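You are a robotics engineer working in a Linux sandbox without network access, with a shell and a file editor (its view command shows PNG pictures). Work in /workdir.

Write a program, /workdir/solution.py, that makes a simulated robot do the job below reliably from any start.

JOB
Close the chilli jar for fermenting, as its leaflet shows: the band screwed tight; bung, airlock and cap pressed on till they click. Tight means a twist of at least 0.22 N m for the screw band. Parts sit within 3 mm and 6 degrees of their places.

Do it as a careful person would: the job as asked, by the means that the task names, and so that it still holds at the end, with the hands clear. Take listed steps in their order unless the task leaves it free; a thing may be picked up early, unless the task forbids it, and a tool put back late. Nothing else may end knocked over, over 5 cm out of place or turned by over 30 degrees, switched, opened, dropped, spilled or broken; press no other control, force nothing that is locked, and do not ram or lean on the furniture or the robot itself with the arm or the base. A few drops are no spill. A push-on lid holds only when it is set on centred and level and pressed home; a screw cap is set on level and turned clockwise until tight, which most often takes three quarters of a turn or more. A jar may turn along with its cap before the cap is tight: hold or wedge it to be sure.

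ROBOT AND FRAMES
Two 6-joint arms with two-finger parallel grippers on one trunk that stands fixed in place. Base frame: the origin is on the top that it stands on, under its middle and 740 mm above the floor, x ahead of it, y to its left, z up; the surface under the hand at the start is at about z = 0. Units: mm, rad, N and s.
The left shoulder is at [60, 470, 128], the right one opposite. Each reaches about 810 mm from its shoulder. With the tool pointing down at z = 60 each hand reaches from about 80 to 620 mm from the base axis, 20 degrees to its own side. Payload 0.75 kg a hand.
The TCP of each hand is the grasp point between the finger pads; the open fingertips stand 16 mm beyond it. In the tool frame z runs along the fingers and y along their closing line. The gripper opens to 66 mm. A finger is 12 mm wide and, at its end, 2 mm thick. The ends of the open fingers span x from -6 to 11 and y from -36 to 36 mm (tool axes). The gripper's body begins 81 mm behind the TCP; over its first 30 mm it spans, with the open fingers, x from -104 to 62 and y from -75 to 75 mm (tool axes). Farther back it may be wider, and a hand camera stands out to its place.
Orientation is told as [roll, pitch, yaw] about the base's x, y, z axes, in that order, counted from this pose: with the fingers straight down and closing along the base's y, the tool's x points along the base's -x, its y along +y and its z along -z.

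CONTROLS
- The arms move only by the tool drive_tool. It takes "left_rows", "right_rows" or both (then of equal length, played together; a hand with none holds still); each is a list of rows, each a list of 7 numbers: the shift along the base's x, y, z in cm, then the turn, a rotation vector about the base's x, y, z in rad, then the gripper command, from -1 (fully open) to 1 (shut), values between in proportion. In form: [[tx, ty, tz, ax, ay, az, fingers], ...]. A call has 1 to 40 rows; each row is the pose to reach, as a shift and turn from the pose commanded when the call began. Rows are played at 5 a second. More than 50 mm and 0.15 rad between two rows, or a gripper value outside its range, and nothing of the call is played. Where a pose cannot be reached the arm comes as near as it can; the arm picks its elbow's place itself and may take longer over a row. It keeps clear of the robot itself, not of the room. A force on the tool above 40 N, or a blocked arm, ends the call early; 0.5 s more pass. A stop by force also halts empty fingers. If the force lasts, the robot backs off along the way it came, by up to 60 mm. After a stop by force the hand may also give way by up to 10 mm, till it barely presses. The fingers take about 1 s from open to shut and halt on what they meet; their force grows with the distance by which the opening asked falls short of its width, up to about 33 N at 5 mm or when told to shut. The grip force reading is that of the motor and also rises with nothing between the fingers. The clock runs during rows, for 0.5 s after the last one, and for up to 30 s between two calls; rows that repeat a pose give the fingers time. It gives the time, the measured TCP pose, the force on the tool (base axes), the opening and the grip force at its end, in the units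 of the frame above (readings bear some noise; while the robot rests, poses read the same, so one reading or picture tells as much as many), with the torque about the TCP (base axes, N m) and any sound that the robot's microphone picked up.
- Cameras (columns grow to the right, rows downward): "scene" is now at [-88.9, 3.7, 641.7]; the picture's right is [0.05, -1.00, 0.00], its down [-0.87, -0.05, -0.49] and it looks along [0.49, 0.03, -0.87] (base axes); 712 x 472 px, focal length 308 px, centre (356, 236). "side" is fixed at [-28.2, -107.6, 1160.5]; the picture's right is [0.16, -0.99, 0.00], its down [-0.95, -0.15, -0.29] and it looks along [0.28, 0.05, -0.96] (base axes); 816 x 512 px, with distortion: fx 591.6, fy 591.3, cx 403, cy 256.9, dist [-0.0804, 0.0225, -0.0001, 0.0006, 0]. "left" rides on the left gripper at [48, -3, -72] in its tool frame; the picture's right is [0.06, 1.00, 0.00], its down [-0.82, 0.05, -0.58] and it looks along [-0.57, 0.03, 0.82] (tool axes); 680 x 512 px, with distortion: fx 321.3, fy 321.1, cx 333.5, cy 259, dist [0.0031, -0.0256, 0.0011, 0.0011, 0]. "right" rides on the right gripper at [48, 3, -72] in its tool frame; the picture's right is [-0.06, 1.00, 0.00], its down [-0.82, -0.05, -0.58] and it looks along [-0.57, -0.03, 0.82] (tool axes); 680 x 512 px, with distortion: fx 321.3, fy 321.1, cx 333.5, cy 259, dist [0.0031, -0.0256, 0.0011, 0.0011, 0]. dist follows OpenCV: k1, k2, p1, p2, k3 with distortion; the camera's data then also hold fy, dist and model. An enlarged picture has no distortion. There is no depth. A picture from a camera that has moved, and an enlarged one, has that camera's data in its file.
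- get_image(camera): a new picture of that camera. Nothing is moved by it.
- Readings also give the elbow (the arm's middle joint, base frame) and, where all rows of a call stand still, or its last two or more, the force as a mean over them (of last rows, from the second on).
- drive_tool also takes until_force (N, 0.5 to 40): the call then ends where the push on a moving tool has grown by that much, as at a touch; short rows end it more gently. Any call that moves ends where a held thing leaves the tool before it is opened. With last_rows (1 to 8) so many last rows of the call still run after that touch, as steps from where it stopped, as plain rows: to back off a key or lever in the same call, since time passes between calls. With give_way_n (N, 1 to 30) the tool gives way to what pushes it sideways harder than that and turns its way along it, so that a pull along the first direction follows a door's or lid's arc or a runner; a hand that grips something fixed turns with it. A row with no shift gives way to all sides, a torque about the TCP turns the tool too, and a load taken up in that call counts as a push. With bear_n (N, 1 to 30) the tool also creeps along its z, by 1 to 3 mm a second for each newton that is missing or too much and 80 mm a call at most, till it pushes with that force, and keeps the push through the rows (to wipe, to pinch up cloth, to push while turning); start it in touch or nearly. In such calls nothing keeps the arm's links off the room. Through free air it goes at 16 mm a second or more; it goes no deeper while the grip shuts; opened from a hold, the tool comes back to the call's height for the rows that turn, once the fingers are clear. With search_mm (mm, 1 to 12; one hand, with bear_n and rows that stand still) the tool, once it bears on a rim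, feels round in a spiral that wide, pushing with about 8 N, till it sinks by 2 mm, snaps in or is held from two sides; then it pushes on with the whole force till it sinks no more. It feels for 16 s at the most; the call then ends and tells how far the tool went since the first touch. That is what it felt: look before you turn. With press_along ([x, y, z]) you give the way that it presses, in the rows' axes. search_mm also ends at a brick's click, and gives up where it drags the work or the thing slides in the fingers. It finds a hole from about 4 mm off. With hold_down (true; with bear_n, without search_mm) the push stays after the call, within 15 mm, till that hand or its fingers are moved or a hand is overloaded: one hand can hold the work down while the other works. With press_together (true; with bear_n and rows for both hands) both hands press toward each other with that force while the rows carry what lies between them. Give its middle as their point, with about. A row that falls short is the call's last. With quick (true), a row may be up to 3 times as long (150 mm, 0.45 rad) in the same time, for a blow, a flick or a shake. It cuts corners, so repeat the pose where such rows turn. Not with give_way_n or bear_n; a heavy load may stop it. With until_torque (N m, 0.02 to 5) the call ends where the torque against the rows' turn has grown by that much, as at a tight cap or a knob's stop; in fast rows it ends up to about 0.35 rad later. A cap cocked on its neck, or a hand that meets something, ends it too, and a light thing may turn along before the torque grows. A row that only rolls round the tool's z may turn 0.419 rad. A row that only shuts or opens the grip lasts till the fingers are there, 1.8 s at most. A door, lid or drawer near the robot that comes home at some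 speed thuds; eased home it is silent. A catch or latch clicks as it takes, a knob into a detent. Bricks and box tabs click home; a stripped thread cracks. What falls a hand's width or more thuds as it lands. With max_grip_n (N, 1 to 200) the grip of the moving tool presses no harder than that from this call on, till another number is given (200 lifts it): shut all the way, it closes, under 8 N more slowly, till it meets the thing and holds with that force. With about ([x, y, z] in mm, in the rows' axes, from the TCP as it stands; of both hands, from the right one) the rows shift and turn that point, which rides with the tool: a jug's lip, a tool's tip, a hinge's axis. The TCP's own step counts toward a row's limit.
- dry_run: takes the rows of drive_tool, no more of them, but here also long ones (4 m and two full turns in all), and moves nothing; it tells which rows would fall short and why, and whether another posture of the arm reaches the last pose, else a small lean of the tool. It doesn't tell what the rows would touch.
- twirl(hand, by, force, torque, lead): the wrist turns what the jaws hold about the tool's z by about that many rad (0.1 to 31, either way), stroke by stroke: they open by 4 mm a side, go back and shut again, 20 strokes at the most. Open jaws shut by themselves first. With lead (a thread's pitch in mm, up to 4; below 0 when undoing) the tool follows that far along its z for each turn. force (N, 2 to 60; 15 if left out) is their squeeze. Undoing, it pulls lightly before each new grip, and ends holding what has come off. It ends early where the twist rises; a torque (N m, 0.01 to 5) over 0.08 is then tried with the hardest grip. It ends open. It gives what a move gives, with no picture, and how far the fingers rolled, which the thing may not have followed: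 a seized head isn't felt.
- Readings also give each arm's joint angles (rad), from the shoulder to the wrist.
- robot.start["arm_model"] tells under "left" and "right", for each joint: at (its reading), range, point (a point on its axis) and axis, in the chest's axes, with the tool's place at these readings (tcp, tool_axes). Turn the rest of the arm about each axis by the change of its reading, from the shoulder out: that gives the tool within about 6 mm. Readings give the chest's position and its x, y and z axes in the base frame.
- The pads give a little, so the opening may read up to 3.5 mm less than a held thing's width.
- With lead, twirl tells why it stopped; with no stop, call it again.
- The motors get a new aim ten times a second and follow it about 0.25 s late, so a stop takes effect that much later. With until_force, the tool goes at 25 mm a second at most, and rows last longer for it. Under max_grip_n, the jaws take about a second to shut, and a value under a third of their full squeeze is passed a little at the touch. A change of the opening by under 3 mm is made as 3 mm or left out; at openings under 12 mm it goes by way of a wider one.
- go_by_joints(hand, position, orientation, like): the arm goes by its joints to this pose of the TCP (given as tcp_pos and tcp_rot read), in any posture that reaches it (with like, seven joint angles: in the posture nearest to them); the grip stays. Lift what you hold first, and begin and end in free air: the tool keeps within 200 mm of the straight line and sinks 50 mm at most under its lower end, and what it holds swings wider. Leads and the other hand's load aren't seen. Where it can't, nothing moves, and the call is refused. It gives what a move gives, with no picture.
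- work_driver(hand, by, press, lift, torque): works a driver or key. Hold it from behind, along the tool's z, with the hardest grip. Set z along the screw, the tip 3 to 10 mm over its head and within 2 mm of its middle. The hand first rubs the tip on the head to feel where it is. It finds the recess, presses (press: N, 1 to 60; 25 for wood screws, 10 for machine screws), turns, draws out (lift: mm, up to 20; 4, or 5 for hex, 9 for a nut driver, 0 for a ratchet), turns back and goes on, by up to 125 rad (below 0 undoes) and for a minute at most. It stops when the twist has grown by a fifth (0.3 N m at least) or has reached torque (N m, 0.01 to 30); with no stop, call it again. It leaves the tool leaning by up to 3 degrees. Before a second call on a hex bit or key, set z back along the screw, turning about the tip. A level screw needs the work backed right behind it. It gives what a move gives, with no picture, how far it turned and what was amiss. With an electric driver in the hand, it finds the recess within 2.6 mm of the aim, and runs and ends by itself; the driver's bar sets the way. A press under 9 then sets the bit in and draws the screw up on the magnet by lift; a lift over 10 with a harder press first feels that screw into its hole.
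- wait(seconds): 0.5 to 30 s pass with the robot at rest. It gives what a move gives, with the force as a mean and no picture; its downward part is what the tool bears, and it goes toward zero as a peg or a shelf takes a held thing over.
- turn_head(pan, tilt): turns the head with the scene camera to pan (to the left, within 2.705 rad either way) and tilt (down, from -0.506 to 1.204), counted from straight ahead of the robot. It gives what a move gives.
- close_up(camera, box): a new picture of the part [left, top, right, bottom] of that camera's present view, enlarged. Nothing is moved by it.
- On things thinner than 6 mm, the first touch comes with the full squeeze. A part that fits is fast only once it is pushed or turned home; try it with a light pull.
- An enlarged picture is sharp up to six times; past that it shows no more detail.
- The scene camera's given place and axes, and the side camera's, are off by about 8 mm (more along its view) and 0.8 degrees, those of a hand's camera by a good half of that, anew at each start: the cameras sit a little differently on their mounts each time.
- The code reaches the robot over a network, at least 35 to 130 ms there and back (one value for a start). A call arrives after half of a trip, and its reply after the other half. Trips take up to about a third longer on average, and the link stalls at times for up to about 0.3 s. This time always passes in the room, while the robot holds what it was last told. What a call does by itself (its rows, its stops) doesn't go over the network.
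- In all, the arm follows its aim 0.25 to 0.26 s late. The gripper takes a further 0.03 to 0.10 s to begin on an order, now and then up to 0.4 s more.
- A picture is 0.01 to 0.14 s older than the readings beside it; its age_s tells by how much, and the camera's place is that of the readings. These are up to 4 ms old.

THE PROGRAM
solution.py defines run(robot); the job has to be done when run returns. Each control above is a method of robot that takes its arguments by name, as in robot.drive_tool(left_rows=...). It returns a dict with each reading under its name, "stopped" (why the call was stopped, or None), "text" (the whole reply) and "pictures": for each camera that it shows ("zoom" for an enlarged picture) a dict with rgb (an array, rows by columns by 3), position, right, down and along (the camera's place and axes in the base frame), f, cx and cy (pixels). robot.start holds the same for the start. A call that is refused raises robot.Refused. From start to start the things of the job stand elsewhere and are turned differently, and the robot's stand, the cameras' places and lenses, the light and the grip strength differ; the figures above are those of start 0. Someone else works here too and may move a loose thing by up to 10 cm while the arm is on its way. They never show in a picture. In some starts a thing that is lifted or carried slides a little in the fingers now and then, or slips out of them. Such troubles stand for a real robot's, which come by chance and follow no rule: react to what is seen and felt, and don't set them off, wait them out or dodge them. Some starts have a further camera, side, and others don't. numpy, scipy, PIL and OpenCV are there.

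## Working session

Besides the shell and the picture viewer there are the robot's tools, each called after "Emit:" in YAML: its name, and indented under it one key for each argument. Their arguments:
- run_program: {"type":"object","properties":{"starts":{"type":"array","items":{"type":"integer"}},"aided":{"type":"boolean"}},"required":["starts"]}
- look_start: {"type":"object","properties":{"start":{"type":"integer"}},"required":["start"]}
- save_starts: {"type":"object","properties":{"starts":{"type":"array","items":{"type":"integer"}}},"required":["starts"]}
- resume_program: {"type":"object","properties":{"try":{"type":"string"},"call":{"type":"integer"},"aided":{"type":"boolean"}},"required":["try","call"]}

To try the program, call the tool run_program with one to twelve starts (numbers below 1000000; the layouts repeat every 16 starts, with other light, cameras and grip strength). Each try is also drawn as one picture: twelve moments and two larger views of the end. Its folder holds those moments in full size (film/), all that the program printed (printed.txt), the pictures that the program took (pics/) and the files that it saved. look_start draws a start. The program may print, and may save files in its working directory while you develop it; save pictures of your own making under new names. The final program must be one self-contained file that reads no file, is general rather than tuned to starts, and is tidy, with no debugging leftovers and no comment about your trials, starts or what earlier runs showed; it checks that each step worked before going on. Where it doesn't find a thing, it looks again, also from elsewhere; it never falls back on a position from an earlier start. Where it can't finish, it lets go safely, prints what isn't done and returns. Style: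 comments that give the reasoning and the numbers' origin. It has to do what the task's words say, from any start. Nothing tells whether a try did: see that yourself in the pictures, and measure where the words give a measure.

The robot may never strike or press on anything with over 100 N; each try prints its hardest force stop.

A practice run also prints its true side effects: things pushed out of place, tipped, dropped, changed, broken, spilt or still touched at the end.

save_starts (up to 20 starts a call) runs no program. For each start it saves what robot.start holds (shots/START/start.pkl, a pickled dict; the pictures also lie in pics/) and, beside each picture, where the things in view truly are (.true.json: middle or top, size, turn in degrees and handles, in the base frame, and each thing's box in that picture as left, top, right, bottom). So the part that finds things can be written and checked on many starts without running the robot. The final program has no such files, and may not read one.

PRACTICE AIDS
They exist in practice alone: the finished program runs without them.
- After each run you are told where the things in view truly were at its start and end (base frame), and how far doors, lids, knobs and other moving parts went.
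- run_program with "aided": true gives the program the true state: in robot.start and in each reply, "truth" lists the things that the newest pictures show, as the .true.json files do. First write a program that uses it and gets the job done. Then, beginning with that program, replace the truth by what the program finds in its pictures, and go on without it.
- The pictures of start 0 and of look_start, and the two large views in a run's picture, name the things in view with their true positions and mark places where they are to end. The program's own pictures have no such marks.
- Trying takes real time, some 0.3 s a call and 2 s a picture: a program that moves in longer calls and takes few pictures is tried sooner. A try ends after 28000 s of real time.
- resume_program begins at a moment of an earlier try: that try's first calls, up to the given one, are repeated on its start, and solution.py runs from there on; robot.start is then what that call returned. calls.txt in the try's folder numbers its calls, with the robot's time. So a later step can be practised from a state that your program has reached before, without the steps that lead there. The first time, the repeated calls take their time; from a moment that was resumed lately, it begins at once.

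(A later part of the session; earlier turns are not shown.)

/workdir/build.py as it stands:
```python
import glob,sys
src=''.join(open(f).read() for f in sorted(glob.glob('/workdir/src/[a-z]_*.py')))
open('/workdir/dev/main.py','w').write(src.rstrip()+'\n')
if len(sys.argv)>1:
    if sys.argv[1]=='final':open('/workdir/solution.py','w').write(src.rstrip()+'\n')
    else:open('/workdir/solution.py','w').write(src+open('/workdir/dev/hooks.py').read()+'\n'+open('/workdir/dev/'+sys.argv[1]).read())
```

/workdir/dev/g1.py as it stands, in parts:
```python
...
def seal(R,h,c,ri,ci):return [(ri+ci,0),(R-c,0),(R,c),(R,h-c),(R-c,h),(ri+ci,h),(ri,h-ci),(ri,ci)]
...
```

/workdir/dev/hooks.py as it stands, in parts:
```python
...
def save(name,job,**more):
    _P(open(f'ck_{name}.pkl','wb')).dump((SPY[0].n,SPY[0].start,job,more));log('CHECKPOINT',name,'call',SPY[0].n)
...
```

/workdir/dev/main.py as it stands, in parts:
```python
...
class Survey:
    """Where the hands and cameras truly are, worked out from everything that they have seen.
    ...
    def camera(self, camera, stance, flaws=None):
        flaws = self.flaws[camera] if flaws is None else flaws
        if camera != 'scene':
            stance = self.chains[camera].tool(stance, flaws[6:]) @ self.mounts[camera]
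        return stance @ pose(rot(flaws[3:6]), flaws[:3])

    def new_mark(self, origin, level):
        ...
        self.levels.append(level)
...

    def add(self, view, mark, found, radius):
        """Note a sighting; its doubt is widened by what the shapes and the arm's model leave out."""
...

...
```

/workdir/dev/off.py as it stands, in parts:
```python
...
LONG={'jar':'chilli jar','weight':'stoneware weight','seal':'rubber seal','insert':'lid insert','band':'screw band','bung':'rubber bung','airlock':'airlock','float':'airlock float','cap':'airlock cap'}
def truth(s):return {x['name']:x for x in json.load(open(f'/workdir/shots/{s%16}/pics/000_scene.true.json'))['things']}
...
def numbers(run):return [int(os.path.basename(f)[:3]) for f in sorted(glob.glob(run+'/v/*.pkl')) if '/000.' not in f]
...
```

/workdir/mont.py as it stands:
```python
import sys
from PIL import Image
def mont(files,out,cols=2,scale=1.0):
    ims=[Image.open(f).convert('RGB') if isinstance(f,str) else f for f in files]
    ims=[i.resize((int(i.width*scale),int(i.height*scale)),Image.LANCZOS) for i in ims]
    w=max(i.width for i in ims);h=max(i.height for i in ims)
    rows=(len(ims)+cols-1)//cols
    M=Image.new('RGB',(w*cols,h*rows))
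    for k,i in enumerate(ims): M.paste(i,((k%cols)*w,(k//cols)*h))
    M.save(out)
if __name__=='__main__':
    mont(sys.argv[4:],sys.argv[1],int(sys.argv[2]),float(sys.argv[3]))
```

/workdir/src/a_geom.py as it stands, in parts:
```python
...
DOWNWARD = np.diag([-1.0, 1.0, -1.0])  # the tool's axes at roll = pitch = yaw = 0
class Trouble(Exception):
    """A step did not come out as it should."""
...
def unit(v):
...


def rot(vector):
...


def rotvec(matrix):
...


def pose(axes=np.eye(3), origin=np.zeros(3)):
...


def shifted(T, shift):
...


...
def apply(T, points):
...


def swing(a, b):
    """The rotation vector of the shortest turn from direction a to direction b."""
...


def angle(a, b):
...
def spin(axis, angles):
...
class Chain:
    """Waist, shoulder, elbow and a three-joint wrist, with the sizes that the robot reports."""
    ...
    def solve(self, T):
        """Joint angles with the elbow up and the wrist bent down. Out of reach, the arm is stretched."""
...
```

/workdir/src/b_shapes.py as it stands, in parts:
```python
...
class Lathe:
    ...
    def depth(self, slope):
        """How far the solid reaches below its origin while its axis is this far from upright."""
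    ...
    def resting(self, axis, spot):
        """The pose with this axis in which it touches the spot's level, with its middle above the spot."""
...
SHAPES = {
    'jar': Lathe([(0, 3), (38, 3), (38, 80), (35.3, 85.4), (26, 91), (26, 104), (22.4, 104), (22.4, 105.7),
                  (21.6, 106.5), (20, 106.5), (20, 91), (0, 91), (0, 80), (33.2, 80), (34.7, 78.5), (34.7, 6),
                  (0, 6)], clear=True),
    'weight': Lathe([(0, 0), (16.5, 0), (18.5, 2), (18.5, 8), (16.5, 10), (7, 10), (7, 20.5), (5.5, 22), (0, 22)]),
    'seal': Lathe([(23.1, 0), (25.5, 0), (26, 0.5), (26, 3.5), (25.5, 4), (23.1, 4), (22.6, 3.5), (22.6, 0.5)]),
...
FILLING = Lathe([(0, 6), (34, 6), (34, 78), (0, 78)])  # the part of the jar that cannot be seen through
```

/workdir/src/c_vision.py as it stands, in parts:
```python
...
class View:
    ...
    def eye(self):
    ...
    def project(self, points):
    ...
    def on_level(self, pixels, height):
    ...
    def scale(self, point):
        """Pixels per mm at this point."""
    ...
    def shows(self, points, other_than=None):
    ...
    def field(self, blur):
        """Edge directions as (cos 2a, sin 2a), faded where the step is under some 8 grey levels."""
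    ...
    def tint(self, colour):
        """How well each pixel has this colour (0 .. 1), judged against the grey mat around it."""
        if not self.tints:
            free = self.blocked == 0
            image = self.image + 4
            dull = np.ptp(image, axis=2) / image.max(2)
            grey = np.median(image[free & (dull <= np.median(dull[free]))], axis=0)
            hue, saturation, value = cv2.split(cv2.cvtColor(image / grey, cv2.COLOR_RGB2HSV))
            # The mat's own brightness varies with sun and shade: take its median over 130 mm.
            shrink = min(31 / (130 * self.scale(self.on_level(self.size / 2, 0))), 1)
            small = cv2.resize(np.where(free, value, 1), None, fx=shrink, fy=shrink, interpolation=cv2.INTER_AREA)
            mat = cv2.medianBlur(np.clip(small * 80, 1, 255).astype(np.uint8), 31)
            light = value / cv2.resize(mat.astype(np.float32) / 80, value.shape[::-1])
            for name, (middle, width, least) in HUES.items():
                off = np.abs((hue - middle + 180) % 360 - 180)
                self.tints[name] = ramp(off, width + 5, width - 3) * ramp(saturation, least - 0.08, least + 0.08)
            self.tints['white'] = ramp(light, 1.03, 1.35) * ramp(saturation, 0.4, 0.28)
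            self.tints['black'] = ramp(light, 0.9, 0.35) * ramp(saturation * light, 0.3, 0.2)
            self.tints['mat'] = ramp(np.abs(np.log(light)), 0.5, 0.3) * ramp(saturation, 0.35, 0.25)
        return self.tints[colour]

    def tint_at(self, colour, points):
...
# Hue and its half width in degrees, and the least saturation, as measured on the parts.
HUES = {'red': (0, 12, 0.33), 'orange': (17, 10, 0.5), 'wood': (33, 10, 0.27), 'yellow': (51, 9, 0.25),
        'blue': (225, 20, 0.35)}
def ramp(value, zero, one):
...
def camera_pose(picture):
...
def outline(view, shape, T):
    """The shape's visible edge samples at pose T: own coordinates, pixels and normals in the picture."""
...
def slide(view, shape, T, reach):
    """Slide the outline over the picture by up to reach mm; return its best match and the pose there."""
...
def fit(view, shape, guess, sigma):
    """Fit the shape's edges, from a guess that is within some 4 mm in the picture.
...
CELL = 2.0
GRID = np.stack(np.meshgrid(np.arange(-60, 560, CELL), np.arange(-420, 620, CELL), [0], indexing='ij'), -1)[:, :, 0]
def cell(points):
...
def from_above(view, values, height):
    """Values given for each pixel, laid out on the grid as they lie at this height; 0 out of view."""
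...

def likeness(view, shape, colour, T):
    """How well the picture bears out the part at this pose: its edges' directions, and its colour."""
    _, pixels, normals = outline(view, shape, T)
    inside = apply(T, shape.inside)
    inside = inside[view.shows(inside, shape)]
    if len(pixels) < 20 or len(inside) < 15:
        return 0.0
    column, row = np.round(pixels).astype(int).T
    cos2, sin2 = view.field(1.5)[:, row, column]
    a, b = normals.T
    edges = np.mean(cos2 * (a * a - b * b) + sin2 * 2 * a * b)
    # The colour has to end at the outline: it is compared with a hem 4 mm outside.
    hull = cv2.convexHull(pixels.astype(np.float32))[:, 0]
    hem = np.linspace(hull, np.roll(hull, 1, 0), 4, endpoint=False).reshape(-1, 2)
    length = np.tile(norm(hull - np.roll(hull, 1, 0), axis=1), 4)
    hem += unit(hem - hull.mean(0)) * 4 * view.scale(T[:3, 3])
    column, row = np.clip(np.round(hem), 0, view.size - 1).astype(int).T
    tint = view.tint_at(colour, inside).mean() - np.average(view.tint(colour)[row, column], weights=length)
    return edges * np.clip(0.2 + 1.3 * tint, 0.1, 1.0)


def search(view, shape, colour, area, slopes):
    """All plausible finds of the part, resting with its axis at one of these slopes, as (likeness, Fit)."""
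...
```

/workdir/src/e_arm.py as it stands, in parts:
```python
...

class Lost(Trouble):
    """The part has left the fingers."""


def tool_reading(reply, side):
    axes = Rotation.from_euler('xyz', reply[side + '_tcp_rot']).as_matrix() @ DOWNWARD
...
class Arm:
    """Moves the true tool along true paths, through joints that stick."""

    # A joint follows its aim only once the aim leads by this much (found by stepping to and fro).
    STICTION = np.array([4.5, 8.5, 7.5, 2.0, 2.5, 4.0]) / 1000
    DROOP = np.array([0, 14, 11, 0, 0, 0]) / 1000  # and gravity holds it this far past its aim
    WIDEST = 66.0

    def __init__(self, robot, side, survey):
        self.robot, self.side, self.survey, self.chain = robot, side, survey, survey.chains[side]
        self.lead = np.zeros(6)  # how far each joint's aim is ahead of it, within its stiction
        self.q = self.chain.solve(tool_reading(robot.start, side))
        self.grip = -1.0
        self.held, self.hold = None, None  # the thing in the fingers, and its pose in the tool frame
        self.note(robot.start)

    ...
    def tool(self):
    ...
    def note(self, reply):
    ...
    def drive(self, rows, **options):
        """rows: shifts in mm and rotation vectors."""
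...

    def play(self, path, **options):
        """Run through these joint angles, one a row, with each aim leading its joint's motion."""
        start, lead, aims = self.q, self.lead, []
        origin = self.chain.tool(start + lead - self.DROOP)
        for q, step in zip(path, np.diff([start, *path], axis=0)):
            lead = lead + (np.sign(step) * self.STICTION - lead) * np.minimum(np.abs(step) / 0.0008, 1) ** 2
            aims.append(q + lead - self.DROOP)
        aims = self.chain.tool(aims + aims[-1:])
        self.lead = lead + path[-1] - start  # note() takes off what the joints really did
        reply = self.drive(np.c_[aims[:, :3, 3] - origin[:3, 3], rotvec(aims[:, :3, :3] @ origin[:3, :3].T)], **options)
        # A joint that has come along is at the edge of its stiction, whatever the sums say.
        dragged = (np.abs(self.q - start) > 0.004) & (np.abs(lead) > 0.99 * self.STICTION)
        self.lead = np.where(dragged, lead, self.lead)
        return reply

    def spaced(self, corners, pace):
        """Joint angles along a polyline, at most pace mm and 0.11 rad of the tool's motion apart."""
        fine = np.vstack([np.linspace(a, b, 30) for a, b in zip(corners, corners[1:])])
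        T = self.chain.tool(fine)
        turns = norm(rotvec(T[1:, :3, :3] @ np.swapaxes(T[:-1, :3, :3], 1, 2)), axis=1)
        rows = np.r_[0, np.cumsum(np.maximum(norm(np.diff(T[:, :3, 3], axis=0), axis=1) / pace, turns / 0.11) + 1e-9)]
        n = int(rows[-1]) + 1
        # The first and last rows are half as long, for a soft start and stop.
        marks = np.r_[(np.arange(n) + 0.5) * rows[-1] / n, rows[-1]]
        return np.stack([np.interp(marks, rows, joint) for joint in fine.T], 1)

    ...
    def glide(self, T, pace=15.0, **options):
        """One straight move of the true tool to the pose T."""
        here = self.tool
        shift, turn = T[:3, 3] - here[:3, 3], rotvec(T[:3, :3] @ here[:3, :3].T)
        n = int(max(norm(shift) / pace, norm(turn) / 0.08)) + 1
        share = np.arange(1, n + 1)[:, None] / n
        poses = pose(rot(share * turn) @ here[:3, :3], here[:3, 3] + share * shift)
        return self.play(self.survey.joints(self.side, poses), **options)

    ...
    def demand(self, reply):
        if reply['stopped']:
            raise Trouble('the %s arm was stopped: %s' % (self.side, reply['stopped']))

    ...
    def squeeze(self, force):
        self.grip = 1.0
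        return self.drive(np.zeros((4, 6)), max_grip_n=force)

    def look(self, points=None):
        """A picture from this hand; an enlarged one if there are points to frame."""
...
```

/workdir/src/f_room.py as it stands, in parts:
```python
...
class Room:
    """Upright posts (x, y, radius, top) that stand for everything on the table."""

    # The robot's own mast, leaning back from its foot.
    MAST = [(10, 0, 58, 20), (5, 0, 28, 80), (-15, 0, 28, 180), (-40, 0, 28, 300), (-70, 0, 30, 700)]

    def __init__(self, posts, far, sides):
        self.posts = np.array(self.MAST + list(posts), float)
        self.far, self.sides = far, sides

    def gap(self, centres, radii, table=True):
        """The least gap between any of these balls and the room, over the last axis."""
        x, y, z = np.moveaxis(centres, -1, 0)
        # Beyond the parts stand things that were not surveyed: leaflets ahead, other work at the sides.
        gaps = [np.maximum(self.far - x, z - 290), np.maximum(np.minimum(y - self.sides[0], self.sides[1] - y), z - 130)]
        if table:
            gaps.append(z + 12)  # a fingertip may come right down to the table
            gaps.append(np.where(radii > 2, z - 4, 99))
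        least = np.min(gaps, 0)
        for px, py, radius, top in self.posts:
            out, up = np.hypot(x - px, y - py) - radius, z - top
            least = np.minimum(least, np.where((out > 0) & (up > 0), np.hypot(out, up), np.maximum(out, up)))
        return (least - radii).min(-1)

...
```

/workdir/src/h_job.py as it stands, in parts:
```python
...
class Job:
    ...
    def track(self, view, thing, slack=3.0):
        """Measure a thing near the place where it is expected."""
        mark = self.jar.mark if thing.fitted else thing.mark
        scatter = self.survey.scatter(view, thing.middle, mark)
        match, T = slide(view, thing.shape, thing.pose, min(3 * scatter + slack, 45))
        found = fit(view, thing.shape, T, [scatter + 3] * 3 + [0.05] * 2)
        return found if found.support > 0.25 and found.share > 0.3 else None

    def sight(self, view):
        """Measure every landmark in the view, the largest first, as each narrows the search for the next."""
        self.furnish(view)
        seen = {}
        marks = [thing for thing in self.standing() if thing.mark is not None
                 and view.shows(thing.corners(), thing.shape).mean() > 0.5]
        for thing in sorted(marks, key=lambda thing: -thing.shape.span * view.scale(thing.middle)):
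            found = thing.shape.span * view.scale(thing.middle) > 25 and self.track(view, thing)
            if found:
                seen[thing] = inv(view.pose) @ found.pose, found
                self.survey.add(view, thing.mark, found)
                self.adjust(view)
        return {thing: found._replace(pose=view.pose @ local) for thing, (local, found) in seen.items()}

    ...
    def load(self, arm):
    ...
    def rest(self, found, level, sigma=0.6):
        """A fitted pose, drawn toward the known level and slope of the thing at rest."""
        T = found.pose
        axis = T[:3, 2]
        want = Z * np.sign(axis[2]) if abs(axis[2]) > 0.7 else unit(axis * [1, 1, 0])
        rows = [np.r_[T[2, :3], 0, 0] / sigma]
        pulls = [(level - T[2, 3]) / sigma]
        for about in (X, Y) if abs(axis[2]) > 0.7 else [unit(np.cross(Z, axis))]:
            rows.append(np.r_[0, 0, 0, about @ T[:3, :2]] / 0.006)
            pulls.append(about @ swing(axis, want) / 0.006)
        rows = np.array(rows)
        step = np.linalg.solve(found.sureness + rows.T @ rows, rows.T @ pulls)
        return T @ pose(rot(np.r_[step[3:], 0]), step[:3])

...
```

```bash
cd /workdir && python3 - <<'E'
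p='src/c_vision.py';s=open(p).read()
s=s.replace('''def likeness(view, shape, colour, T):
    """How well the picture bears out the part at this pose: its edges' directions, and its colour."""
    _, pixels, normals = outline(view, shape, T)
    inside = apply(T, shape.inside)
    inside = inside[view.shows(inside, shape)]
    if len(pixels) < 20 or len(inside) < 15:
        return 0.0
    column, row = np.round(pixels).astype(int).T
    cos2, sin2 = view.field(1.5)[:, row, column]
    a, b = normals.T
    edges = np.mean(cos2 * (a * a - b * b) + sin2 * 2 * a * b)
''','''def agreement(view, shape, T):
    """The outline's pixels, and how well the picture's edges run along it at each (-1 .. 1)."""
    _, pixels, normals = outline(view, shape, T)
    column, row = np.round(pixels).astype(int).T
    cos2, sin2 = view.field(max(1.5, round(view.scale(T[:3, 3]) / 3)))[:, row, column]
    a, b = normals.T
    return pixels, cos2 * (a * a - b * b) + sin2 * 2 * a * b


def likeness(view, shape, colour, T):
    """How well the picture bears out the part at this pose: its edges' directions, and its colour."""
    pixels, edges = agreement(view, shape, T)
    inside = apply(T, shape.inside)
    inside = inside[view.shows(inside, shape)]
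    if len(pixels) < 20 or len(inside) < 15:
        return 0.0
''').replace("return edges * np.clip(","return edges.mean() * np.clip(")
open(p,'w').write(s)

p='src/f_room.py';s=open(p).read()
s=s.replace('''    """Upright posts (x, y, radius, top) that stand for everything on the table."""''','''    """Upright posts (x, y, radius, top) for the parts, and blocks (distances on the grid, top) for the rest."""''')
s=s.replace('''    def __init__(self, posts, far, sides):
        self.posts = np.array(self.MAST + list(posts), float)
        self.far, self.sides = far, sides
''','''    def __init__(self, posts, blocks, far, sides):
        self.posts, self.blocks, self.far, self.sides = self.MAST + posts, blocks, far, sides
''')
s=s.replace('''    def gap(self, centres, radii, table=True):''','''    def gap(self, centres, radii):''')
s=s.replace('''        if table:
            gaps.append(z + 12)  # a fingertip may come right down to the table
            gaps.append(np.where(radii > 2, z - 4, 99))
        least = np.min(gaps, 0)
        for px, py, radius, top in self.posts:
            out, up = np.hypot(x - px, y - py) - radius, z - top
''','''        gaps.append(np.where(radii > 2, z - 4, 6 * z + 3))  # only a fingertip may come right down to the table
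        least, cells = np.min(gaps, 0), cell(centres)
        outs = [(np.hypot(x - px, y - py) - radius, top) for px, py, radius, top in self.posts]
        for out, top in outs + [(distances[cells], top) for distances, top in self.blocks]:
            up = z - top
''')
open(p,'w').write(s)

p='src/e_arm.py';s=open(p).read()
s=s.replace('''    WIDEST = 66.0
''','''    STIFFNESS = np.array([43, 265, 227, 10, 37, 10.4])  # N m per rad between a joint and its aim
    WIDEST = 66.0
''')
s=s.replace('''        self.q = self.chain.solve(tool_reading(robot.start, side))
''','''        self.strain = np.zeros(6)  # and how much farther, while the tool pushes on something
        self.q = self.chain.solve(tool_reading(robot.start, side))
''')
i=s.index('    def play(self');j=s.index('    def spaced(')
s=s[:i]+'''    def play(self, path, push=None, **options):
        """Run through these joint angles, one a row, with each aim leading its joint's motion.

        With push (a force), the aims are set off as far as the joints will give under that force,
        so that the tool presses that way and no other.
        """
        start, lead, aims = self.q, self.lead, []
        origin = self.chain.tool(start + lead + self.strain - self.DROOP)
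        strain = np.zeros(6) if push is None else self.levers() @ push / self.STIFFNESS
        for k, (q, step) in enumerate(zip(path, np.diff([start, *path], axis=0) + (strain - self.strain) / len(path))):
            lead = lead + (np.sign(step) * self.STICTION - lead) * np.minimum(np.abs(step) / 0.0008, 1) ** 2
            aims.append(q + lead + self.strain + (strain - self.strain) * (k + 1) / len(path) - self.DROOP)
        aim, aims = aims[-1], self.chain.tool(aims + aims[-1:])
        self.lead = lead + path[-1] - start  # note() takes off what the joints really did
        reply = self.drive(np.c_[aims[:, :3, 3] - origin[:3, 3], rotvec(aims[:, :3, :3] @ origin[:3, :3].T)], **options)
        # A joint that has come along is at the edge of its stiction, whatever the sums say.
        dragged = (np.abs(self.q - start) > 0.004) & (np.abs(lead) > 0.99 * self.STICTION)
        self.lead = np.where(dragged, lead, self.lead)
        self.strain = np.zeros(6) if push is None or reply['stopped'] else aim + self.DROOP - self.q - self.lead
        return reply

    def levers(self):
        """How far the TCP moves for each joint, in metres per rad."""
        return (self.chain.tool(self.q + 1e-4 * np.eye(6)) - self.chain.tool(self.q))[:, :3, 3] * 10

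'''+s[j:]
s=s.replace('''        n = int(max(norm(shift) / pace, norm(turn) / 0.08)) + 1
''','''        n = int(max(norm(shift) / pace, norm(turn) / 0.08, 4 * ('push' in options or self.strain.any()))) + 1
''')
s=s.replace('''        if reply['stopped']:
            raise Trouble(''','''        if self.held and self.width < self.gripped - 5:
            raise Trouble('the %s has left the fingers' % self.held.name)
        if reply['stopped']:
            raise Trouble(''')
s=s.replace('''class Lost(Trouble):
    """The part has left the fingers."""


''','')
s=s.replace('''        return self.drive(np.zeros((4, 6)), max_grip_n=force)
''','''        self.drive(np.zeros((4, 6)), max_grip_n=force)
        self.gripped = self.width
''')
s=s.replace("        self.grip = -1.0\n","        self.grip, self.gripped = -1.0, 0.0  # the gripper's command, and its opening when it last took hold\n")
open(p,'w').write(s)
E
cat > src/g_bench.py <<'E'
# ---------------------------------------------------------------- what stands where

# In the leaflet's order. Heights are along the axis, as the sections above give them.
#   onto, seat, rim: what the part goes onto; the height of its place there; the height that it has to clear
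#   width, grip:     the diameter that the fingers take, and the height that their tips reach down to
#   squeeze, lean:   the grip's force, and how far in degrees the tool may lean to the part's axis
#   waist:           height and diameter at which it is taken when it lies on its side or upside down
Part = namedtuple('Part', 'onto seat rim width grip squeeze lean waist')
PARTS = {
    'weight': Part('jar', 80, 106.5, 14, 14.5, 20, 0, (5, 37)),
    'seal': Part('jar', 104, 106.5, 52, 0.7, 3, 0, (2, 52)),
    'insert': Part('jar', 103, 108, 26, 10, 20, 20, (6.5, 52)),
    'band': Part('jar', 94.3, 112, 60.4, 6, 33, 0, (10, 60.4)),
    'bung': Part('insert', 9, 17, 23, 10.5, 33, 30, (13, 23)),
    'airlock': Part('bung', 2, 18, 32, 42, 33, 90, (42, 32)),
    'float': Part('airlock', 20, 66, 20, 30, 12, 30, (22, 20)),
    'cap': Part('airlock', 56, 66, 39, 3.5, 33, 30, (6.5, 39)),
}
COLOURS = {'jar': 'red', 'weight': 'white', 'seal': 'orange', 'insert': 'white', 'band': 'yellow', 'bung': 'black',
           'airlock': 'white', 'float': 'blue', 'cap': 'red'}
SPINS = pose(spin(Z, np.radians(np.arange(0, 360, 15))))


class Thing:
    def __init__(self, name):
        self.name, self.shape, self.colour, self.part = name, SHAPES[name], COLOURS[name], PARTS.get(name)
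        self.pose, self.mark, self.fitted = None, None, False
        self.level = 0.0  # the height of what it rests on
        self.former, self.mistaken = None, []  # its last known spot; spots where it turned out not to be
        # Slopes of its axis at rest, the usual one first. The airlock cannot stand on its stem.
        self.slopes = {'jar': [0], 'seal': [0], 'airlock': [np.pi / 2, np.pi], 'insert': [0, np.pi],
                       'weight': [0, np.pi, 2.3]}.get(name, [0, np.pi, np.pi / 2])

    @property
    def middle(self):
        return apply(self.pose, self.shape.middle[None])[0]

    @property
    def top(self):
        return self.pose[2, 3] + self.shape.depth(angle(self.pose[:3, 2], -Z))

    def corners(self, T=None, margin=0.0):
        ring = (self.shape.radius + margin) * SPINS[::3, :3, 0]
        return apply(self.pose if T is None else T, np.vstack([ring - Z * margin, ring + Z * (self.shape.height + margin)]))

    def posts(self):
        if self.name == 'jar':
            return [(*self.pose[:2, 3], 38, 86), (*self.pose[:2, 3], 28, 107)]
        shape = self.shape
        if abs(self.pose[2, 2]) > 0.9:
            return [(*self.middle[:2], shape.radius, self.top)]
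        n = int(shape.height / shape.radius) + 1
        spots = apply(self.pose, np.outer((np.arange(n) + 0.5) / n * shape.height, Z))
        return [(x, y, np.hypot(shape.radius, shape.height / n / 2), self.top) for x, y, _ in spots]

    def at_rest(self, axis):
        """The direction nearest to this one that its axis can have at rest."""
        slope = min(self.slopes, key=lambda slope: abs(slope - angle(axis, Z)))
        return unit(axis * [1, 1, 0]) * np.sin(slope) + Z * np.cos(slope)


class Bench:
    """What stands where on the table, as far as the pictures have shown."""

    def __init__(self, survey, arms):
        self.survey, self.arms = survey, arms
        self.things = {name: Thing(name) for name in SHAPES}
        self.jar = self.things['jar']
        self.wood, self.bare = np.zeros((2, *GRID.shape[:2]))  # on the grid: the wood's height; whether mat shows
        self.blocks, self.extent = [], np.array([[0.0, 0.0], [0.0, 0.0]])
        self.open = norm(GRID, axis=-1) > 60  # all but the feet of the mast and the arms
        for arm in arms:
            self.open &= norm(GRID[..., :2] - arm.chain.shoulder[:2], axis=-1) > 110

    def standing(self, *but):
        held = [arm.held for arm in self.arms]
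        return [thing for thing in self.things.values() if thing.pose is not None and thing not in (*held, *but)]

    def stack(self):
        return [thing for thing in self.things.values() if thing.fitted or thing is self.jar]

    def room(self, *but):
        """The parts and the wooden aids are set out to be got at: they have a hand's room around them."""
        (_, right), (far, left) = self.extent
        far = max(far + 45, GRID[(self.wood > 0) & (self.wood < 50)][:, 0].max(initial=0) + 100)
        posts = [post for thing in self.standing(*but) for post in thing.posts()]
        return Room(posts, self.blocks, far, (min(right, -200) - 110, max(left, 400) + 250))

    def map_wood(self, views):
        """Three wooden things stand about, told apart by their size: seal rest, holder, and a rack of staves."""
        def seen(colour):
            return np.max([from_above(view, view.tint(colour), 14) for view in views], 0)

        self.bare = seen('mat')
        wood = cv2.morphologyEx((seen('wood') > 0.5).astype(np.uint8), cv2.MORPH_CLOSE, np.ones((7, 7)))
        wood = cv2.morphologyEx(wood, cv2.MORPH_OPEN, cv2.getStructuringElement(cv2.MORPH_ELLIPSE, (21, 21)))
        _, labels, boxes, _ = cv2.connectedComponentsWithStats(wood)
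        size = boxes[:, 2:4].max(1) * CELL + 999 * (boxes[:, 0] == 0)
        self.wood = wood * np.select([size < 105, size < 170], [16, 26], 100)[labels]
        # The seal rest's plate is 4 mm lower than its rails, so that fingers can get at the seal.
        self.blocks = [(cv2.distanceTransform((self.wood != top).astype(np.uint8), cv2.DIST_L2, 5) * CELL - 4, top - lower)
                       for top, lower in ((16, 4), (26, -2), (100, 0))]

    # ---- keeping the record

    def set_down(self, thing, T, level):
        """Note a thing's new place; an upright one serves as a landmark."""
        thing.pose, thing.level, thing.mark, thing.former = T, level, None, T[:3, 3]
        self.extent = np.array([np.minimum(self.extent[0], thing.middle[:2]), np.maximum(self.extent[1], thing.middle[:2])])
        if T[2, 2] > 0.99:
            thing.mark = self.survey.new_mark(T[:3, 3], level)
        self.restack()

    def forget(self, thing):
        thing.pose, thing.mark, thing.fitted = None, None, False

    def restack(self):
        for thing in self.stack():
            if thing.fitted and self.jar.pose is not None:
                thing.pose = shifted(self.things[thing.part.onto].pose, Z * thing.part.seat)

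    def adjust(self, view):
        self.survey.adjust()
        for thing in self.things.values():
            if thing.mark is not None:
                thing.pose = pose(origin=self.survey.marks[thing.mark])
        self.restack()
        self.furnish(view)

    def furnish(self, view):
        view.pose = self.survey.camera(view.camera, view.stance)
        view.solids = [(thing.shape, thing.pose) for thing in self.standing()]
        view.solids += [(arm.held.shape, arm.tool @ arm.hold) for arm in self.arms if arm.held]
        if self.jar.pose is not None:
            view.solids.append((FILLING, self.jar.pose))
        return view

    # ---- measuring what is known

    def track(self, view, thing, slack=3.0):
        """Measure a thing near the place where it is expected."""
        scatter = self.survey.scatter(view, thing.middle, self.jar.mark if thing.fitted else thing.mark)
        T = slide(view, thing.shape, thing.pose, min(3 * scatter + slack, 45))[1]
        found = fit(view, thing.shape, T, [scatter + 3] * 3 + [0.05 if abs(T[2, 2]) > 0.9 else 0.1] * 2)
        return found if found.support > 0.25 and found.share > 0.3 else None

    def sight(self, view):
        """Measure every landmark in the view, the largest first, as each narrows the search for the next."""
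        self.furnish(view)
        seen = {}
        marks = [thing for thing in self.standing() if thing.mark is not None
                 and view.shows(thing.corners(), thing.shape).mean() > 0.5]
        for thing in sorted(marks, key=lambda thing: -thing.shape.span * view.scale(thing.middle)):
            found = thing.shape.span * view.scale(thing.middle) > 25 and self.track(view, thing)
            if found:
                seen[thing] = inv(view.pose) @ found.pose, found
                self.survey.add(view, thing.mark, found, thing.shape.radius)
                self.adjust(view)
        return {thing: found._replace(pose=view.pose @ local) for thing, (local, found) in seen.items()}

    def settled(self, thing, found):
        """A fitted pose, drawn toward the known level and slope of the thing at rest."""
        T = found.pose
        axis = T[:3, 2]
        want = thing.at_rest(axis) if not thing.fitted else Z
        height = thing.pose[2, 3] if thing.fitted else thing.level + thing.shape.depth(angle(want, Z))
        rows, pulls = [np.r_[T[2, :3], 0, 0] / 0.6], [(height - T[2, 3]) / 0.6]
        for about in (X, Y) if abs(want[2]) > 0.9 else [unit(np.cross(Z, axis))]:
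            rows.append(np.r_[0, 0, 0, about @ T[:3, :2]] / 0.006)
            pulls.append(about @ swing(axis, want) / 0.006)
        rows = np.array(rows)
        step = np.linalg.solve(found.sureness + rows.T @ rows, rows.T @ pulls)
        return T @ pose(rot(np.r_[step[3:], 0]), step[:3])

    def turned_over(self, view, thing, T):
        """The pose end for end, if that explains more of the picture's edges than T does."""
        other = T @ pose(DOWNWARD, Z * thing.shape.height)
        if np.allclose(thing.at_rest(other[:3, 2]), other[:3, 2], atol=0.2):
            other = fit(view, thing.shape, slide(view, thing.shape, other, 8)[1], [3] * 3 + [0.05] * 2).pose
            # An edge in the right place agrees by 0.7 or so, one in the wrong place by 0.
            if other is not None and np.subtract(*[(agreement(view, thing.shape, P)[1] - 0.25).sum() for P in (other, T)]) > 10:
                return other

    # ---- finding what is not

    def level_under(self, thing, spot):
        below = [other.top for other in self.standing(thing)
                 if any(norm(spot[:2] - post[:2]) < post[2] + 0.3 * thing.shape.radius for post in other.posts())]
        return max([self.wood[cell(spot)], *below])

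    def grounded(self, view, thing, T):
        """Slide a fitted pose along the line of sight till something bears it; return that pose and level."""
        axis, middle = thing.at_rest(T[:3, 2]), apply(T, thing.shape.middle[None])[0]
        lift = thing.shape.depth(angle(axis, Z)) + axis[2] * thing.shape.height / 2
        levels = {0, 16, 26, *(other.top for other in self.standing(thing) if other not in self.stack())}
        for level in sorted(levels, key=lambda level: abs(level + lift - middle[2])):
            spot = view.on_level(view.project(middle), level + lift) - Z * lift
            if self.level_under(thing, spot) == level:
                return thing.shape.resting(axis, spot), level
        return None, None

    def recognise(self, views, thing, reach):
        """Look for the thing within this reach of its last known spot, and note it if it is there."""
        area = self.open if thing.former is None else self.open & (norm(GRID - thing.former, axis=-1) < reach)
        # True finds have a likeness of 0.4 (the glass jar) to 0.9; anything unusual has to do better.
        best = (0.33, None)
        for slopes, handicap in ((thing.slopes[:1], 0), (thing.slopes[1:], 0.12)):
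            for view in views if slopes and best[0] < 0.5 else []:
                for score, found in search(self.furnish(view), thing.shape, thing.colour, area, slopes):
                    T, level = self.grounded(view, thing, found.pose)
                    if T is not None:
                        score -= handicap + 0.2 * (level > 0 and thing.name != 'seal')
                        score -= 0.2 * sum(norm(T[:3, 3] - spot) < 25 for spot in thing.mistaken)
                        if score > best[0]:
                            best = (score, view, found, T, level)
        if best[1] is None:
            return False
        _, view, found, T, level = best
        self.set_down(thing, T, level)
        if thing.mark is not None:
            self.survey.add(view, thing.mark, found, thing.shape.radius)
            self.adjust(view)
        return True


E
cp src/h_job.py dev/old_job.txt; : > src/h_job.py; python3 build.py
cat > dev/d8.py <<'E'
from off import *
class R:pass
def mk(s):
    st=pickle.load(open(f'/workdir/shots/{s%16}/start.pkl','rb'));r=R();r.start=st;sides=('left','right')
    ch={k:Chain(st['arm_model'][k],np.array(st['chest position'])) for k in sides}
    sv=Survey(ch,{k:inv(tool_reading(st,k))@camera_pose(st['pictures'][k]) for k in sides})
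    return Bench(sv,[Arm(r,k,sv) for k in sides])
if __name__=='__main__':
  for run in sorted(glob.glob('/workdir/runs/009*'))[int(sys.argv[1])::2]:
    s=int(run.split('start')[1]);T=truth(s);t0=time.time();b=mk(s)
    vs=[b.furnish(v) for v in(load(run,n) for n in numbers(run)[:16]) if v.camera=='scene' and v.f>500];out=[]
    b.map_wood(vs)
    for th in sorted(b.things.values(),key=lambda t:-t.shape.radius):b.recognise(vs,th,999)
    for th in b.things.values():
        t=T[LONG[th.name]]
        out.append(f"{th.name[:3]} "+('NONE' if th.pose is None else f"{norm(th.middle[:2]-t['centre'][:2]):.0f}"+(f" L{th.level:.0f}" if th.level else '')+('' if abs(np.degrees(angle(th.pose[:3,2],Z))-t['tilt'])<5 else ' FLIP')+('' if t['tilt']!=90 or th.pose[:2,2]@[np.cos(np.radians(t['yaw'])),np.sin(np.radians(t['yaw']))]<-.95 else ' DIR')))
    print(s,f'{time.time()-t0:.0f}s',*out,'far',b.room().far,flush=True)
    im=np.max([np.stack([from_above(v,v.rgb[...,c],14) for c in range(3)],-1) for v in vs],0).astype(np.uint8)
    for top,col in((16,(0,255,0)),(26,(0,255,255)),(100,(255,0,255))):cv2.drawContours(im,cv2.findContours((b.wood==top).astype(np.uint8),cv2.RETR_LIST,cv2.CHAIN_APPROX_SIMPLE)[0],-1,col,1)
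    Image.fromarray(im[::-1,::-1]).save(f'../tmp/w{s}.png')
E
cd dev && (OMP_NUM_THREADS=1 python3 d8.py 0 & OMP_NUM_THREADS=1 python3 d8.py 1; wait); cd ..; python3 mont.py tmp/a.png 3 0.9 tmp/w??.png
```

```text
34 15s jar 6 wei 6 sea 8 L16 ins 4 ban 8 bun 4 air 6 flo 5 cap 3 far 504.0994394817891
33 16s jar 6 wei 6 sea 6 L16 ins 6 ban 6 bun 12 FLIP air 6 flo 6 cap 6 far 592.0
36 15s jar 14 wei 14 sea 18 L16 ins 13 ban 16 bun 15 air 13 flo 14 cap 14 far 564.0
35 27s jar 7 wei 11 sea 17 L16 ins 13 ban 15 L16 bun NONE air 8 flo 15 cap 14 far 508.8271157027495
38 16s jar 9 wei 9 sea 10 L16 ins 9 ban 9 bun 10 air 9 flo 10 cap 9 far 616.0
37 14s jar 7 wei 8 sea 7 L16 ins 8 ban 9 bun 6 air 8 flo 7 cap 7 far 592.0
40 15s jar 4 wei 5 sea 6 L16 ins 5 ban 6 bun 6 air 5 flo 6 cap 5 far 592.0
39 15s jar 9 wei 10 sea 10 L16 ins 10 ban 9 bun 9 air 9 flo 10 cap 8 far 588.0
42 14s jar 4 wei 5 sea 6 L16 ins 5 ban 3 bun 5 air 6 flo 5 cap 6 far 658.0
44 15s jar 6 wei 6 sea 5 L16 ins 7 ban 5 bun 7 air 6 flo 8 cap 8 far 582.0
41 25s jar 5 wei 6 sea 5 L16 ins 6 ban 3 bun 6 air 6 flo 6 cap 7 far 576.0
43 24s jar 4 wei 9 sea 4 L16 ins 10 ban 11 L16 bun 487 FLIP air 311 DIR flo 6 cap 15 far 556.0/workdir/dev/main.py:978: RuntimeWarning: overflow encountered in multiply
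  self.blocks = [(cv2.distanceTransform((self.wood != top).astype(np.uint8), cv2.DIST_L2, 5) * CELL - 4, top - lower)
/workdir/dev/main.py:978: RuntimeWarning: overflow encountered in multiply
  self.blocks = [(cv2.distanceTransform((self.wood != top).astype(np.uint8), cv2.DIST_L2, 5) * CELL - 4, top - lower)
```

View /workdir/tmp/a.png

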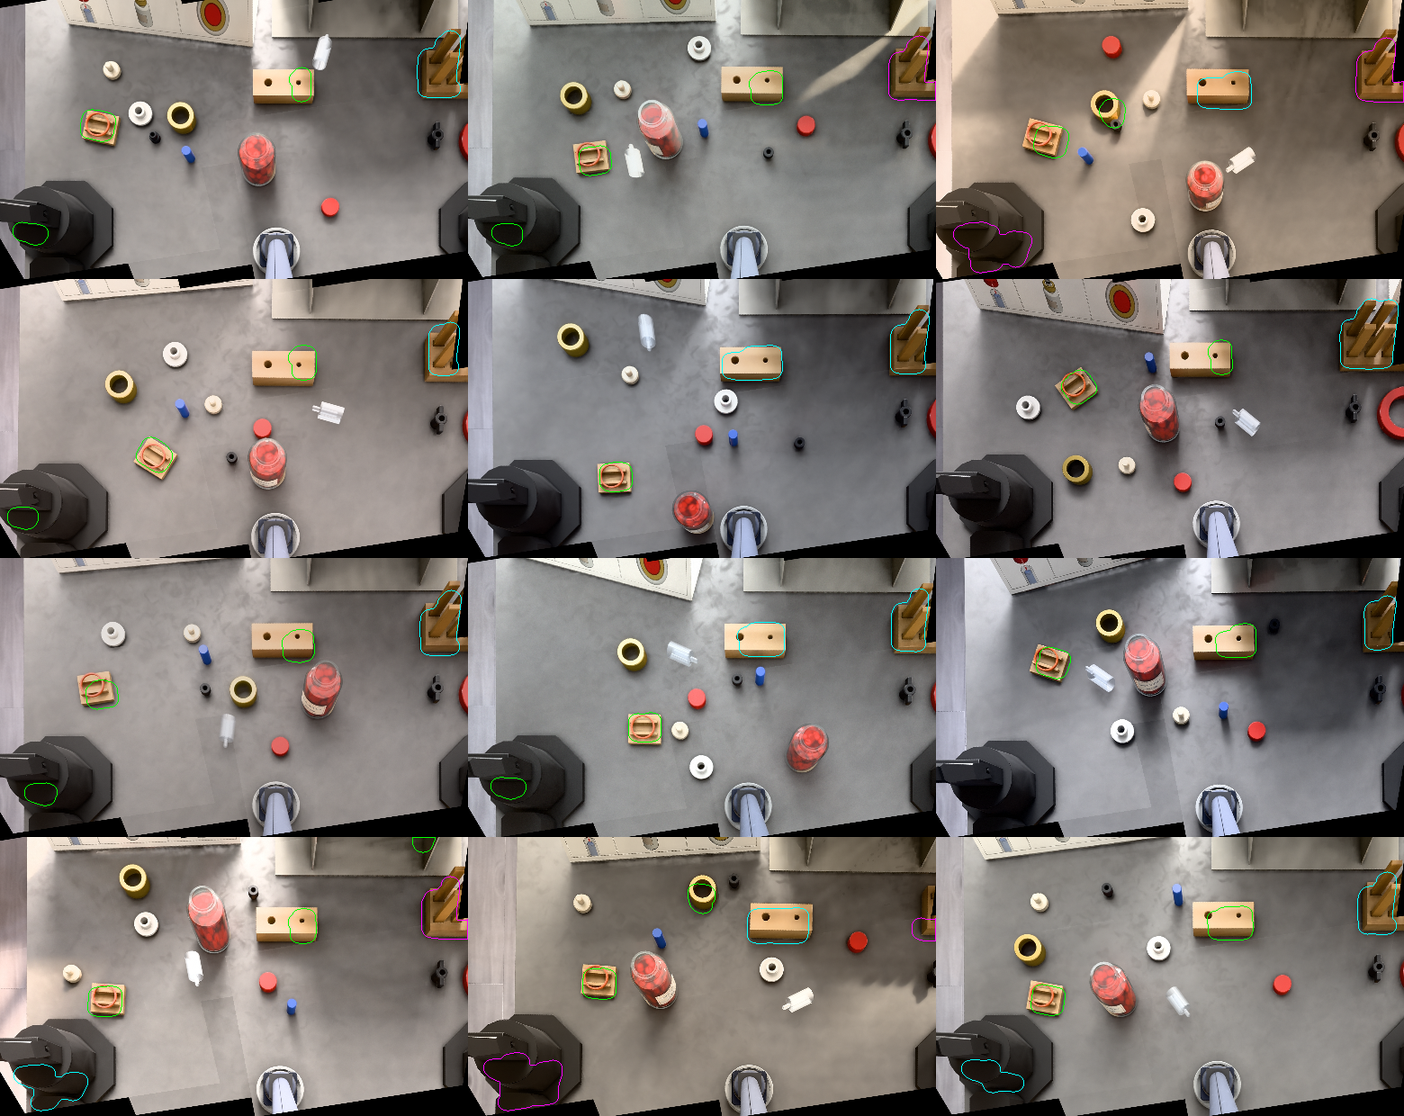

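```bash
cd /workdir && python3 - <<'E'
p='src/g_bench.py';s=open(p).read()
i=s.index("        self.wood, self.bare");j=s.index("        self.open = ")
s=s[:i]+'''        self.aids = []  # posts for the wooden holder and the seal's rest
        self.bare = None  # on the grid: how much like the empty mat it looks
        self.spots = []  # where things have surely stood
'''+s[j:]
i=s.index("    def room(self");j=s.index("    # ---- keeping the record")
s=s[:i]+'''    def room(self, *but):
        """The parts and the holder are set out to be got at, so there is a hand's room around them."""
        (_, right), (far, left) = np.min(self.spots, 0), np.max(self.spots, 0)
        # The seal's rest is lower than its rails, so that fingers can get at the seal.
        posts = [(x, y, radius, top - 4 * (top == RAILS)) for x, y, radius, top in self.aids]
        posts += [post for thing in self.standing(*but) for post in thing.posts()]
        return Room(posts, far + 45, (right - 100, left + 250))

    def find_holder(self, views):
        """The wooden holder, 120 x 50 x 26 mm, is in the way of low fingers."""
        def seen(colour, height):
            return np.max([from_above(view, view.tint(colour), height) for view in views], 0)

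        self.bare, wood, best = seen('mat', 0), seen('wood', 18), (0.25, None, None)
        around = np.moveaxis(np.mgrid[-45:46, -45:46], 0, -1) * CELL
        for R in SPINS[:12, :2, :2]:
            beyond = (np.abs(around @ R) - [60, 27]).max(-1)
            inside, hem = beyond < 0, (beyond > 6) & (beyond < 24)
            score = cv2.filter2D(wood, -1, inside / inside.sum() - 1.5 * hem / hem.sum(), borderType=cv2.BORDER_REPLICATE)
            index = np.unravel_index((score * self.open).argmax(), score.shape)
            if score[index] > best[0]:
                best = (score[index], GRID[index][:2], R[:, 0])
        _, middle, along = best
        self.aids = [post for post in self.aids if post[3] == RAILS]
        if middle is not None:
            self.aids += [(*(middle + step * along), 31, 26) for step in (-44, -15, 15, 44)]
            self.spots += [middle + [85, 0], middle - [0, 100]]

'''+s[j:]
s=s.replace('''        self.extent = np.array([np.minimum(self.extent[0], thing.middle[:2]), np.maximum(self.extent[1], thing.middle[:2])])
''','')
i=s.index("    def level_under(");j=s.index("    def recognise(")
s=s[:i]+'''    def grounded(self, view, thing, T):
        """Slide a fitted pose along the line of sight till something bears it; return that pose and level."""
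        axis, middle = thing.at_rest(T[:3, 2]), apply(T, thing.shape.middle[None])[0]
        lift = thing.shape.depth(angle(axis, Z)) + axis[2] * thing.shape.height / 2
        posts = np.array([(0, 0, 9999, 0), *((x, y, radius - 9, top) for x, y, radius, top in self.aids),
                          *(post for other in self.standing(thing) for post in other.posts())])
        for level in sorted(set(posts[posts[:, 3] < 50, 3]), key=lambda level: abs(level + lift - middle[2])):
            spot = view.on_level(view.project(middle), level + lift) - Z * lift
            under = norm(posts[:, :2] - spot[:2], axis=1) < posts[:, 2] + 0.3 * thing.shape.radius
            if posts[under, 3].max() == level:
                return thing.shape.resting(axis, spot), level
        return None, None

'''+s[j:]
i=s.index("    def recognise(")
s=s[:i]+'''    def recognise(self, views, thing, reach):
        """Look for the thing within this reach of its last known spot, and note it if it is there."""
        area = self.open if thing.former is None else self.open & (norm(GRID - thing.former, axis=-1) < reach)
        finds = []
        # True finds have a likeness of 0.4 (the glass jar) to 0.9. What is unusual ranks lower:
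        # an odd way of lying, lying on another thing, or far out from the others.
        for slopes, handicap in ((thing.slopes[:1], 0), (thing.slopes[1:], 0.12)):
            for view in views if slopes and not any(find[0] > 0.5 for find in finds) else []:
                for score, found in search(self.furnish(view), thing.shape, thing.colour, area, slopes):
                    T, level = self.grounded(view, thing, found.pose)
                    if T is not None and score > 0.33:
                        score -= handicap + 0.2 * (level > 0) + 0.3 * sum(norm(T[:3, 3] - spot) < 30 for spot in thing.mistaken)
                        if len(self.spots) > 4:
                            score -= norm(T[:2, 3] - np.clip(T[:2, 3], np.min(self.spots, 0), np.max(self.spots, 0))) / 500
                        finds.append((score, view, found, T, level))
        if not finds:
            return False
        score, view, found, T, level = max(finds, key=lambda find: find[0])
        if thing.name == 'seal' and level == 0 and view.tint_at('wood', thing.corners(T, -10)).mean() > 0.3:
            self.aids.append((*view.on_level(view.project(T[:3, 3]), RAILS)[:2], 46, RAILS))
            T, level = self.grounded(view, thing, found.pose)
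        self.set_down(thing, T, level)
        thing.sure = score > 0.7 or thing is self.jar or view.camera != 'scene'
        if thing.sure:
            self.spots.append(thing.middle[:2])
        if thing.mark is not None:
            self.survey.add(view, thing.mark, found, thing.shape.radius)
            self.adjust(view)
        return True


'''
s=s.replace("SPINS = pose(","RAILS = 16  # the height of the rails on which the seal is laid out\nSPINS = pose(")
s=s.replace("self.pose, self.mark, self.fitted = None, None, False\n        self.level","self.pose, self.mark, self.sure, self.fitted = None, None, False, False\n        self.level")
open(p,'w').write(s)
p='src/f_room.py';s=open(p).read()
s=s.replace('''    """Upright posts (x, y, radius, top) for the parts, and blocks (distances on the grid, top) for the rest."""''','''    """Upright posts (x, y, radius, top) that stand for everything on the table."""''')
s=s.replace('''    def __init__(self, posts, blocks, far, sides):
        self.posts, self.blocks, self.far, self.sides = self.MAST + posts, blocks, far, sides
''','''    def __init__(self, posts, far, sides):
        self.posts, self.far, self.sides = self.MAST + posts, far, sides
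''')
s=s.replace('''        least, cells = np.min(gaps, 0), cell(centres)
        outs = [(np.hypot(x - px, y - py) - radius, top) for px, py, radius, top in self.posts]
        for out, top in outs + [(distances[cells], top) for distances, top in self.blocks]:
            up = z - top
''','''        least = np.min(gaps, 0)
        for px, py, radius, top in self.posts:
            out, up = np.hypot(x - px, y - py) - radius, z - top
''').replace("z - 130)]","z - 100)]")
open(p,'w').write(s)
p='src/c_vision.py';s=open(p).read()
s=s.replace("'wood': (33, 10, 0.27)","'wood': (32, 11, 0.22)")
s=s.replace("            self.tints['white'] =","            self.tints['wood'] *= ramp(light, 0.6, 0.9)\n            self.tints['white'] =")
open(p,'w').write(s)
p='dev/d8.py';s=open(p).read()
s=s.replace('b.map_wood(vs)','b.find_holder(vs)')
i=s.index("    for top,col in");j=s.index("    Image.fromarray")
s=s[:i]+"    for x,y,r,t in b.aids:cv2.circle(im,tuple(int(v) for v in cell(np.array([x,y]))[::-1]),int(r/2),(0,255,0),1)\n"+s[j:]
open(p,'w').write(s)
E
python3 build.py; cd dev && (OMP_NUM_THREADS=1 python3 d8.py 0 & OMP_NUM_THREADS=1 python3 d8.py 1; wait); cd ..; python3 mont.py tmp/a.png 4 0.6 tmp/w??.png
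```

```text
33 14s jar 6 wei 6 sea 6 L16 ins 6 ban 6 bun 12 FLIP air 6 flo 6 cap 6 far 496.0
34 14s jar 6 wei 6 sea 8 L16 ins 4 ban 8 bun 4 air 6 flo 5 cap 3 far 504.0994394817891
35 14s jar 8 wei 10 sea 12 L16 ins 12 ban 11 bun 11 air 10 flo 11 cap 11 far 496.6152393394933
36 14s jar 14 wei 14 sea 18 L16 ins 13 ban 16 bun 15 air 13 flo 14 cap 14 far 532.0
37 13s jar 7 wei 8 sea 7 L16 ins 8 ban 9 bun 6 air 8 flo 7 cap 7 far 506.0
38 14s jar 9 wei 9 sea 10 L16 ins 9 ban 9 bun 10 air 9 flo 10 cap 9 far 510.0
40 14s jar 4 wei 5 sea 6 L16 ins 5 ban 6 bun 6 air 5 flo 6 cap 5 far 506.0
39 15s jar 9 wei 10 sea 10 L16 ins 10 ban 9 bun 9 air 9 flo 10 cap 8 far 496.0
42 19s jar 3 wei 12 FLIP sea 6 L16 ins 4 ban 2 bun 4 air 6 flo 4 cap 5 far 505.1172483345424
44 14s jar 6 wei 6 sea 5 L16 ins 7 ban 5 bun 7 air 6 flo 8 cap 8 far 498.0
41 33s jar 5 wei 6 FLIP sea 5 L16 ins 6 ban 3 bun 6 air 6 flo 6 cap 7 far 508.0
43 28s jar 4 wei 7 sea 5 L16 ins 12 ban 10 bun 12 air 27 DIR flo 8 cap 16 far 494.0
```

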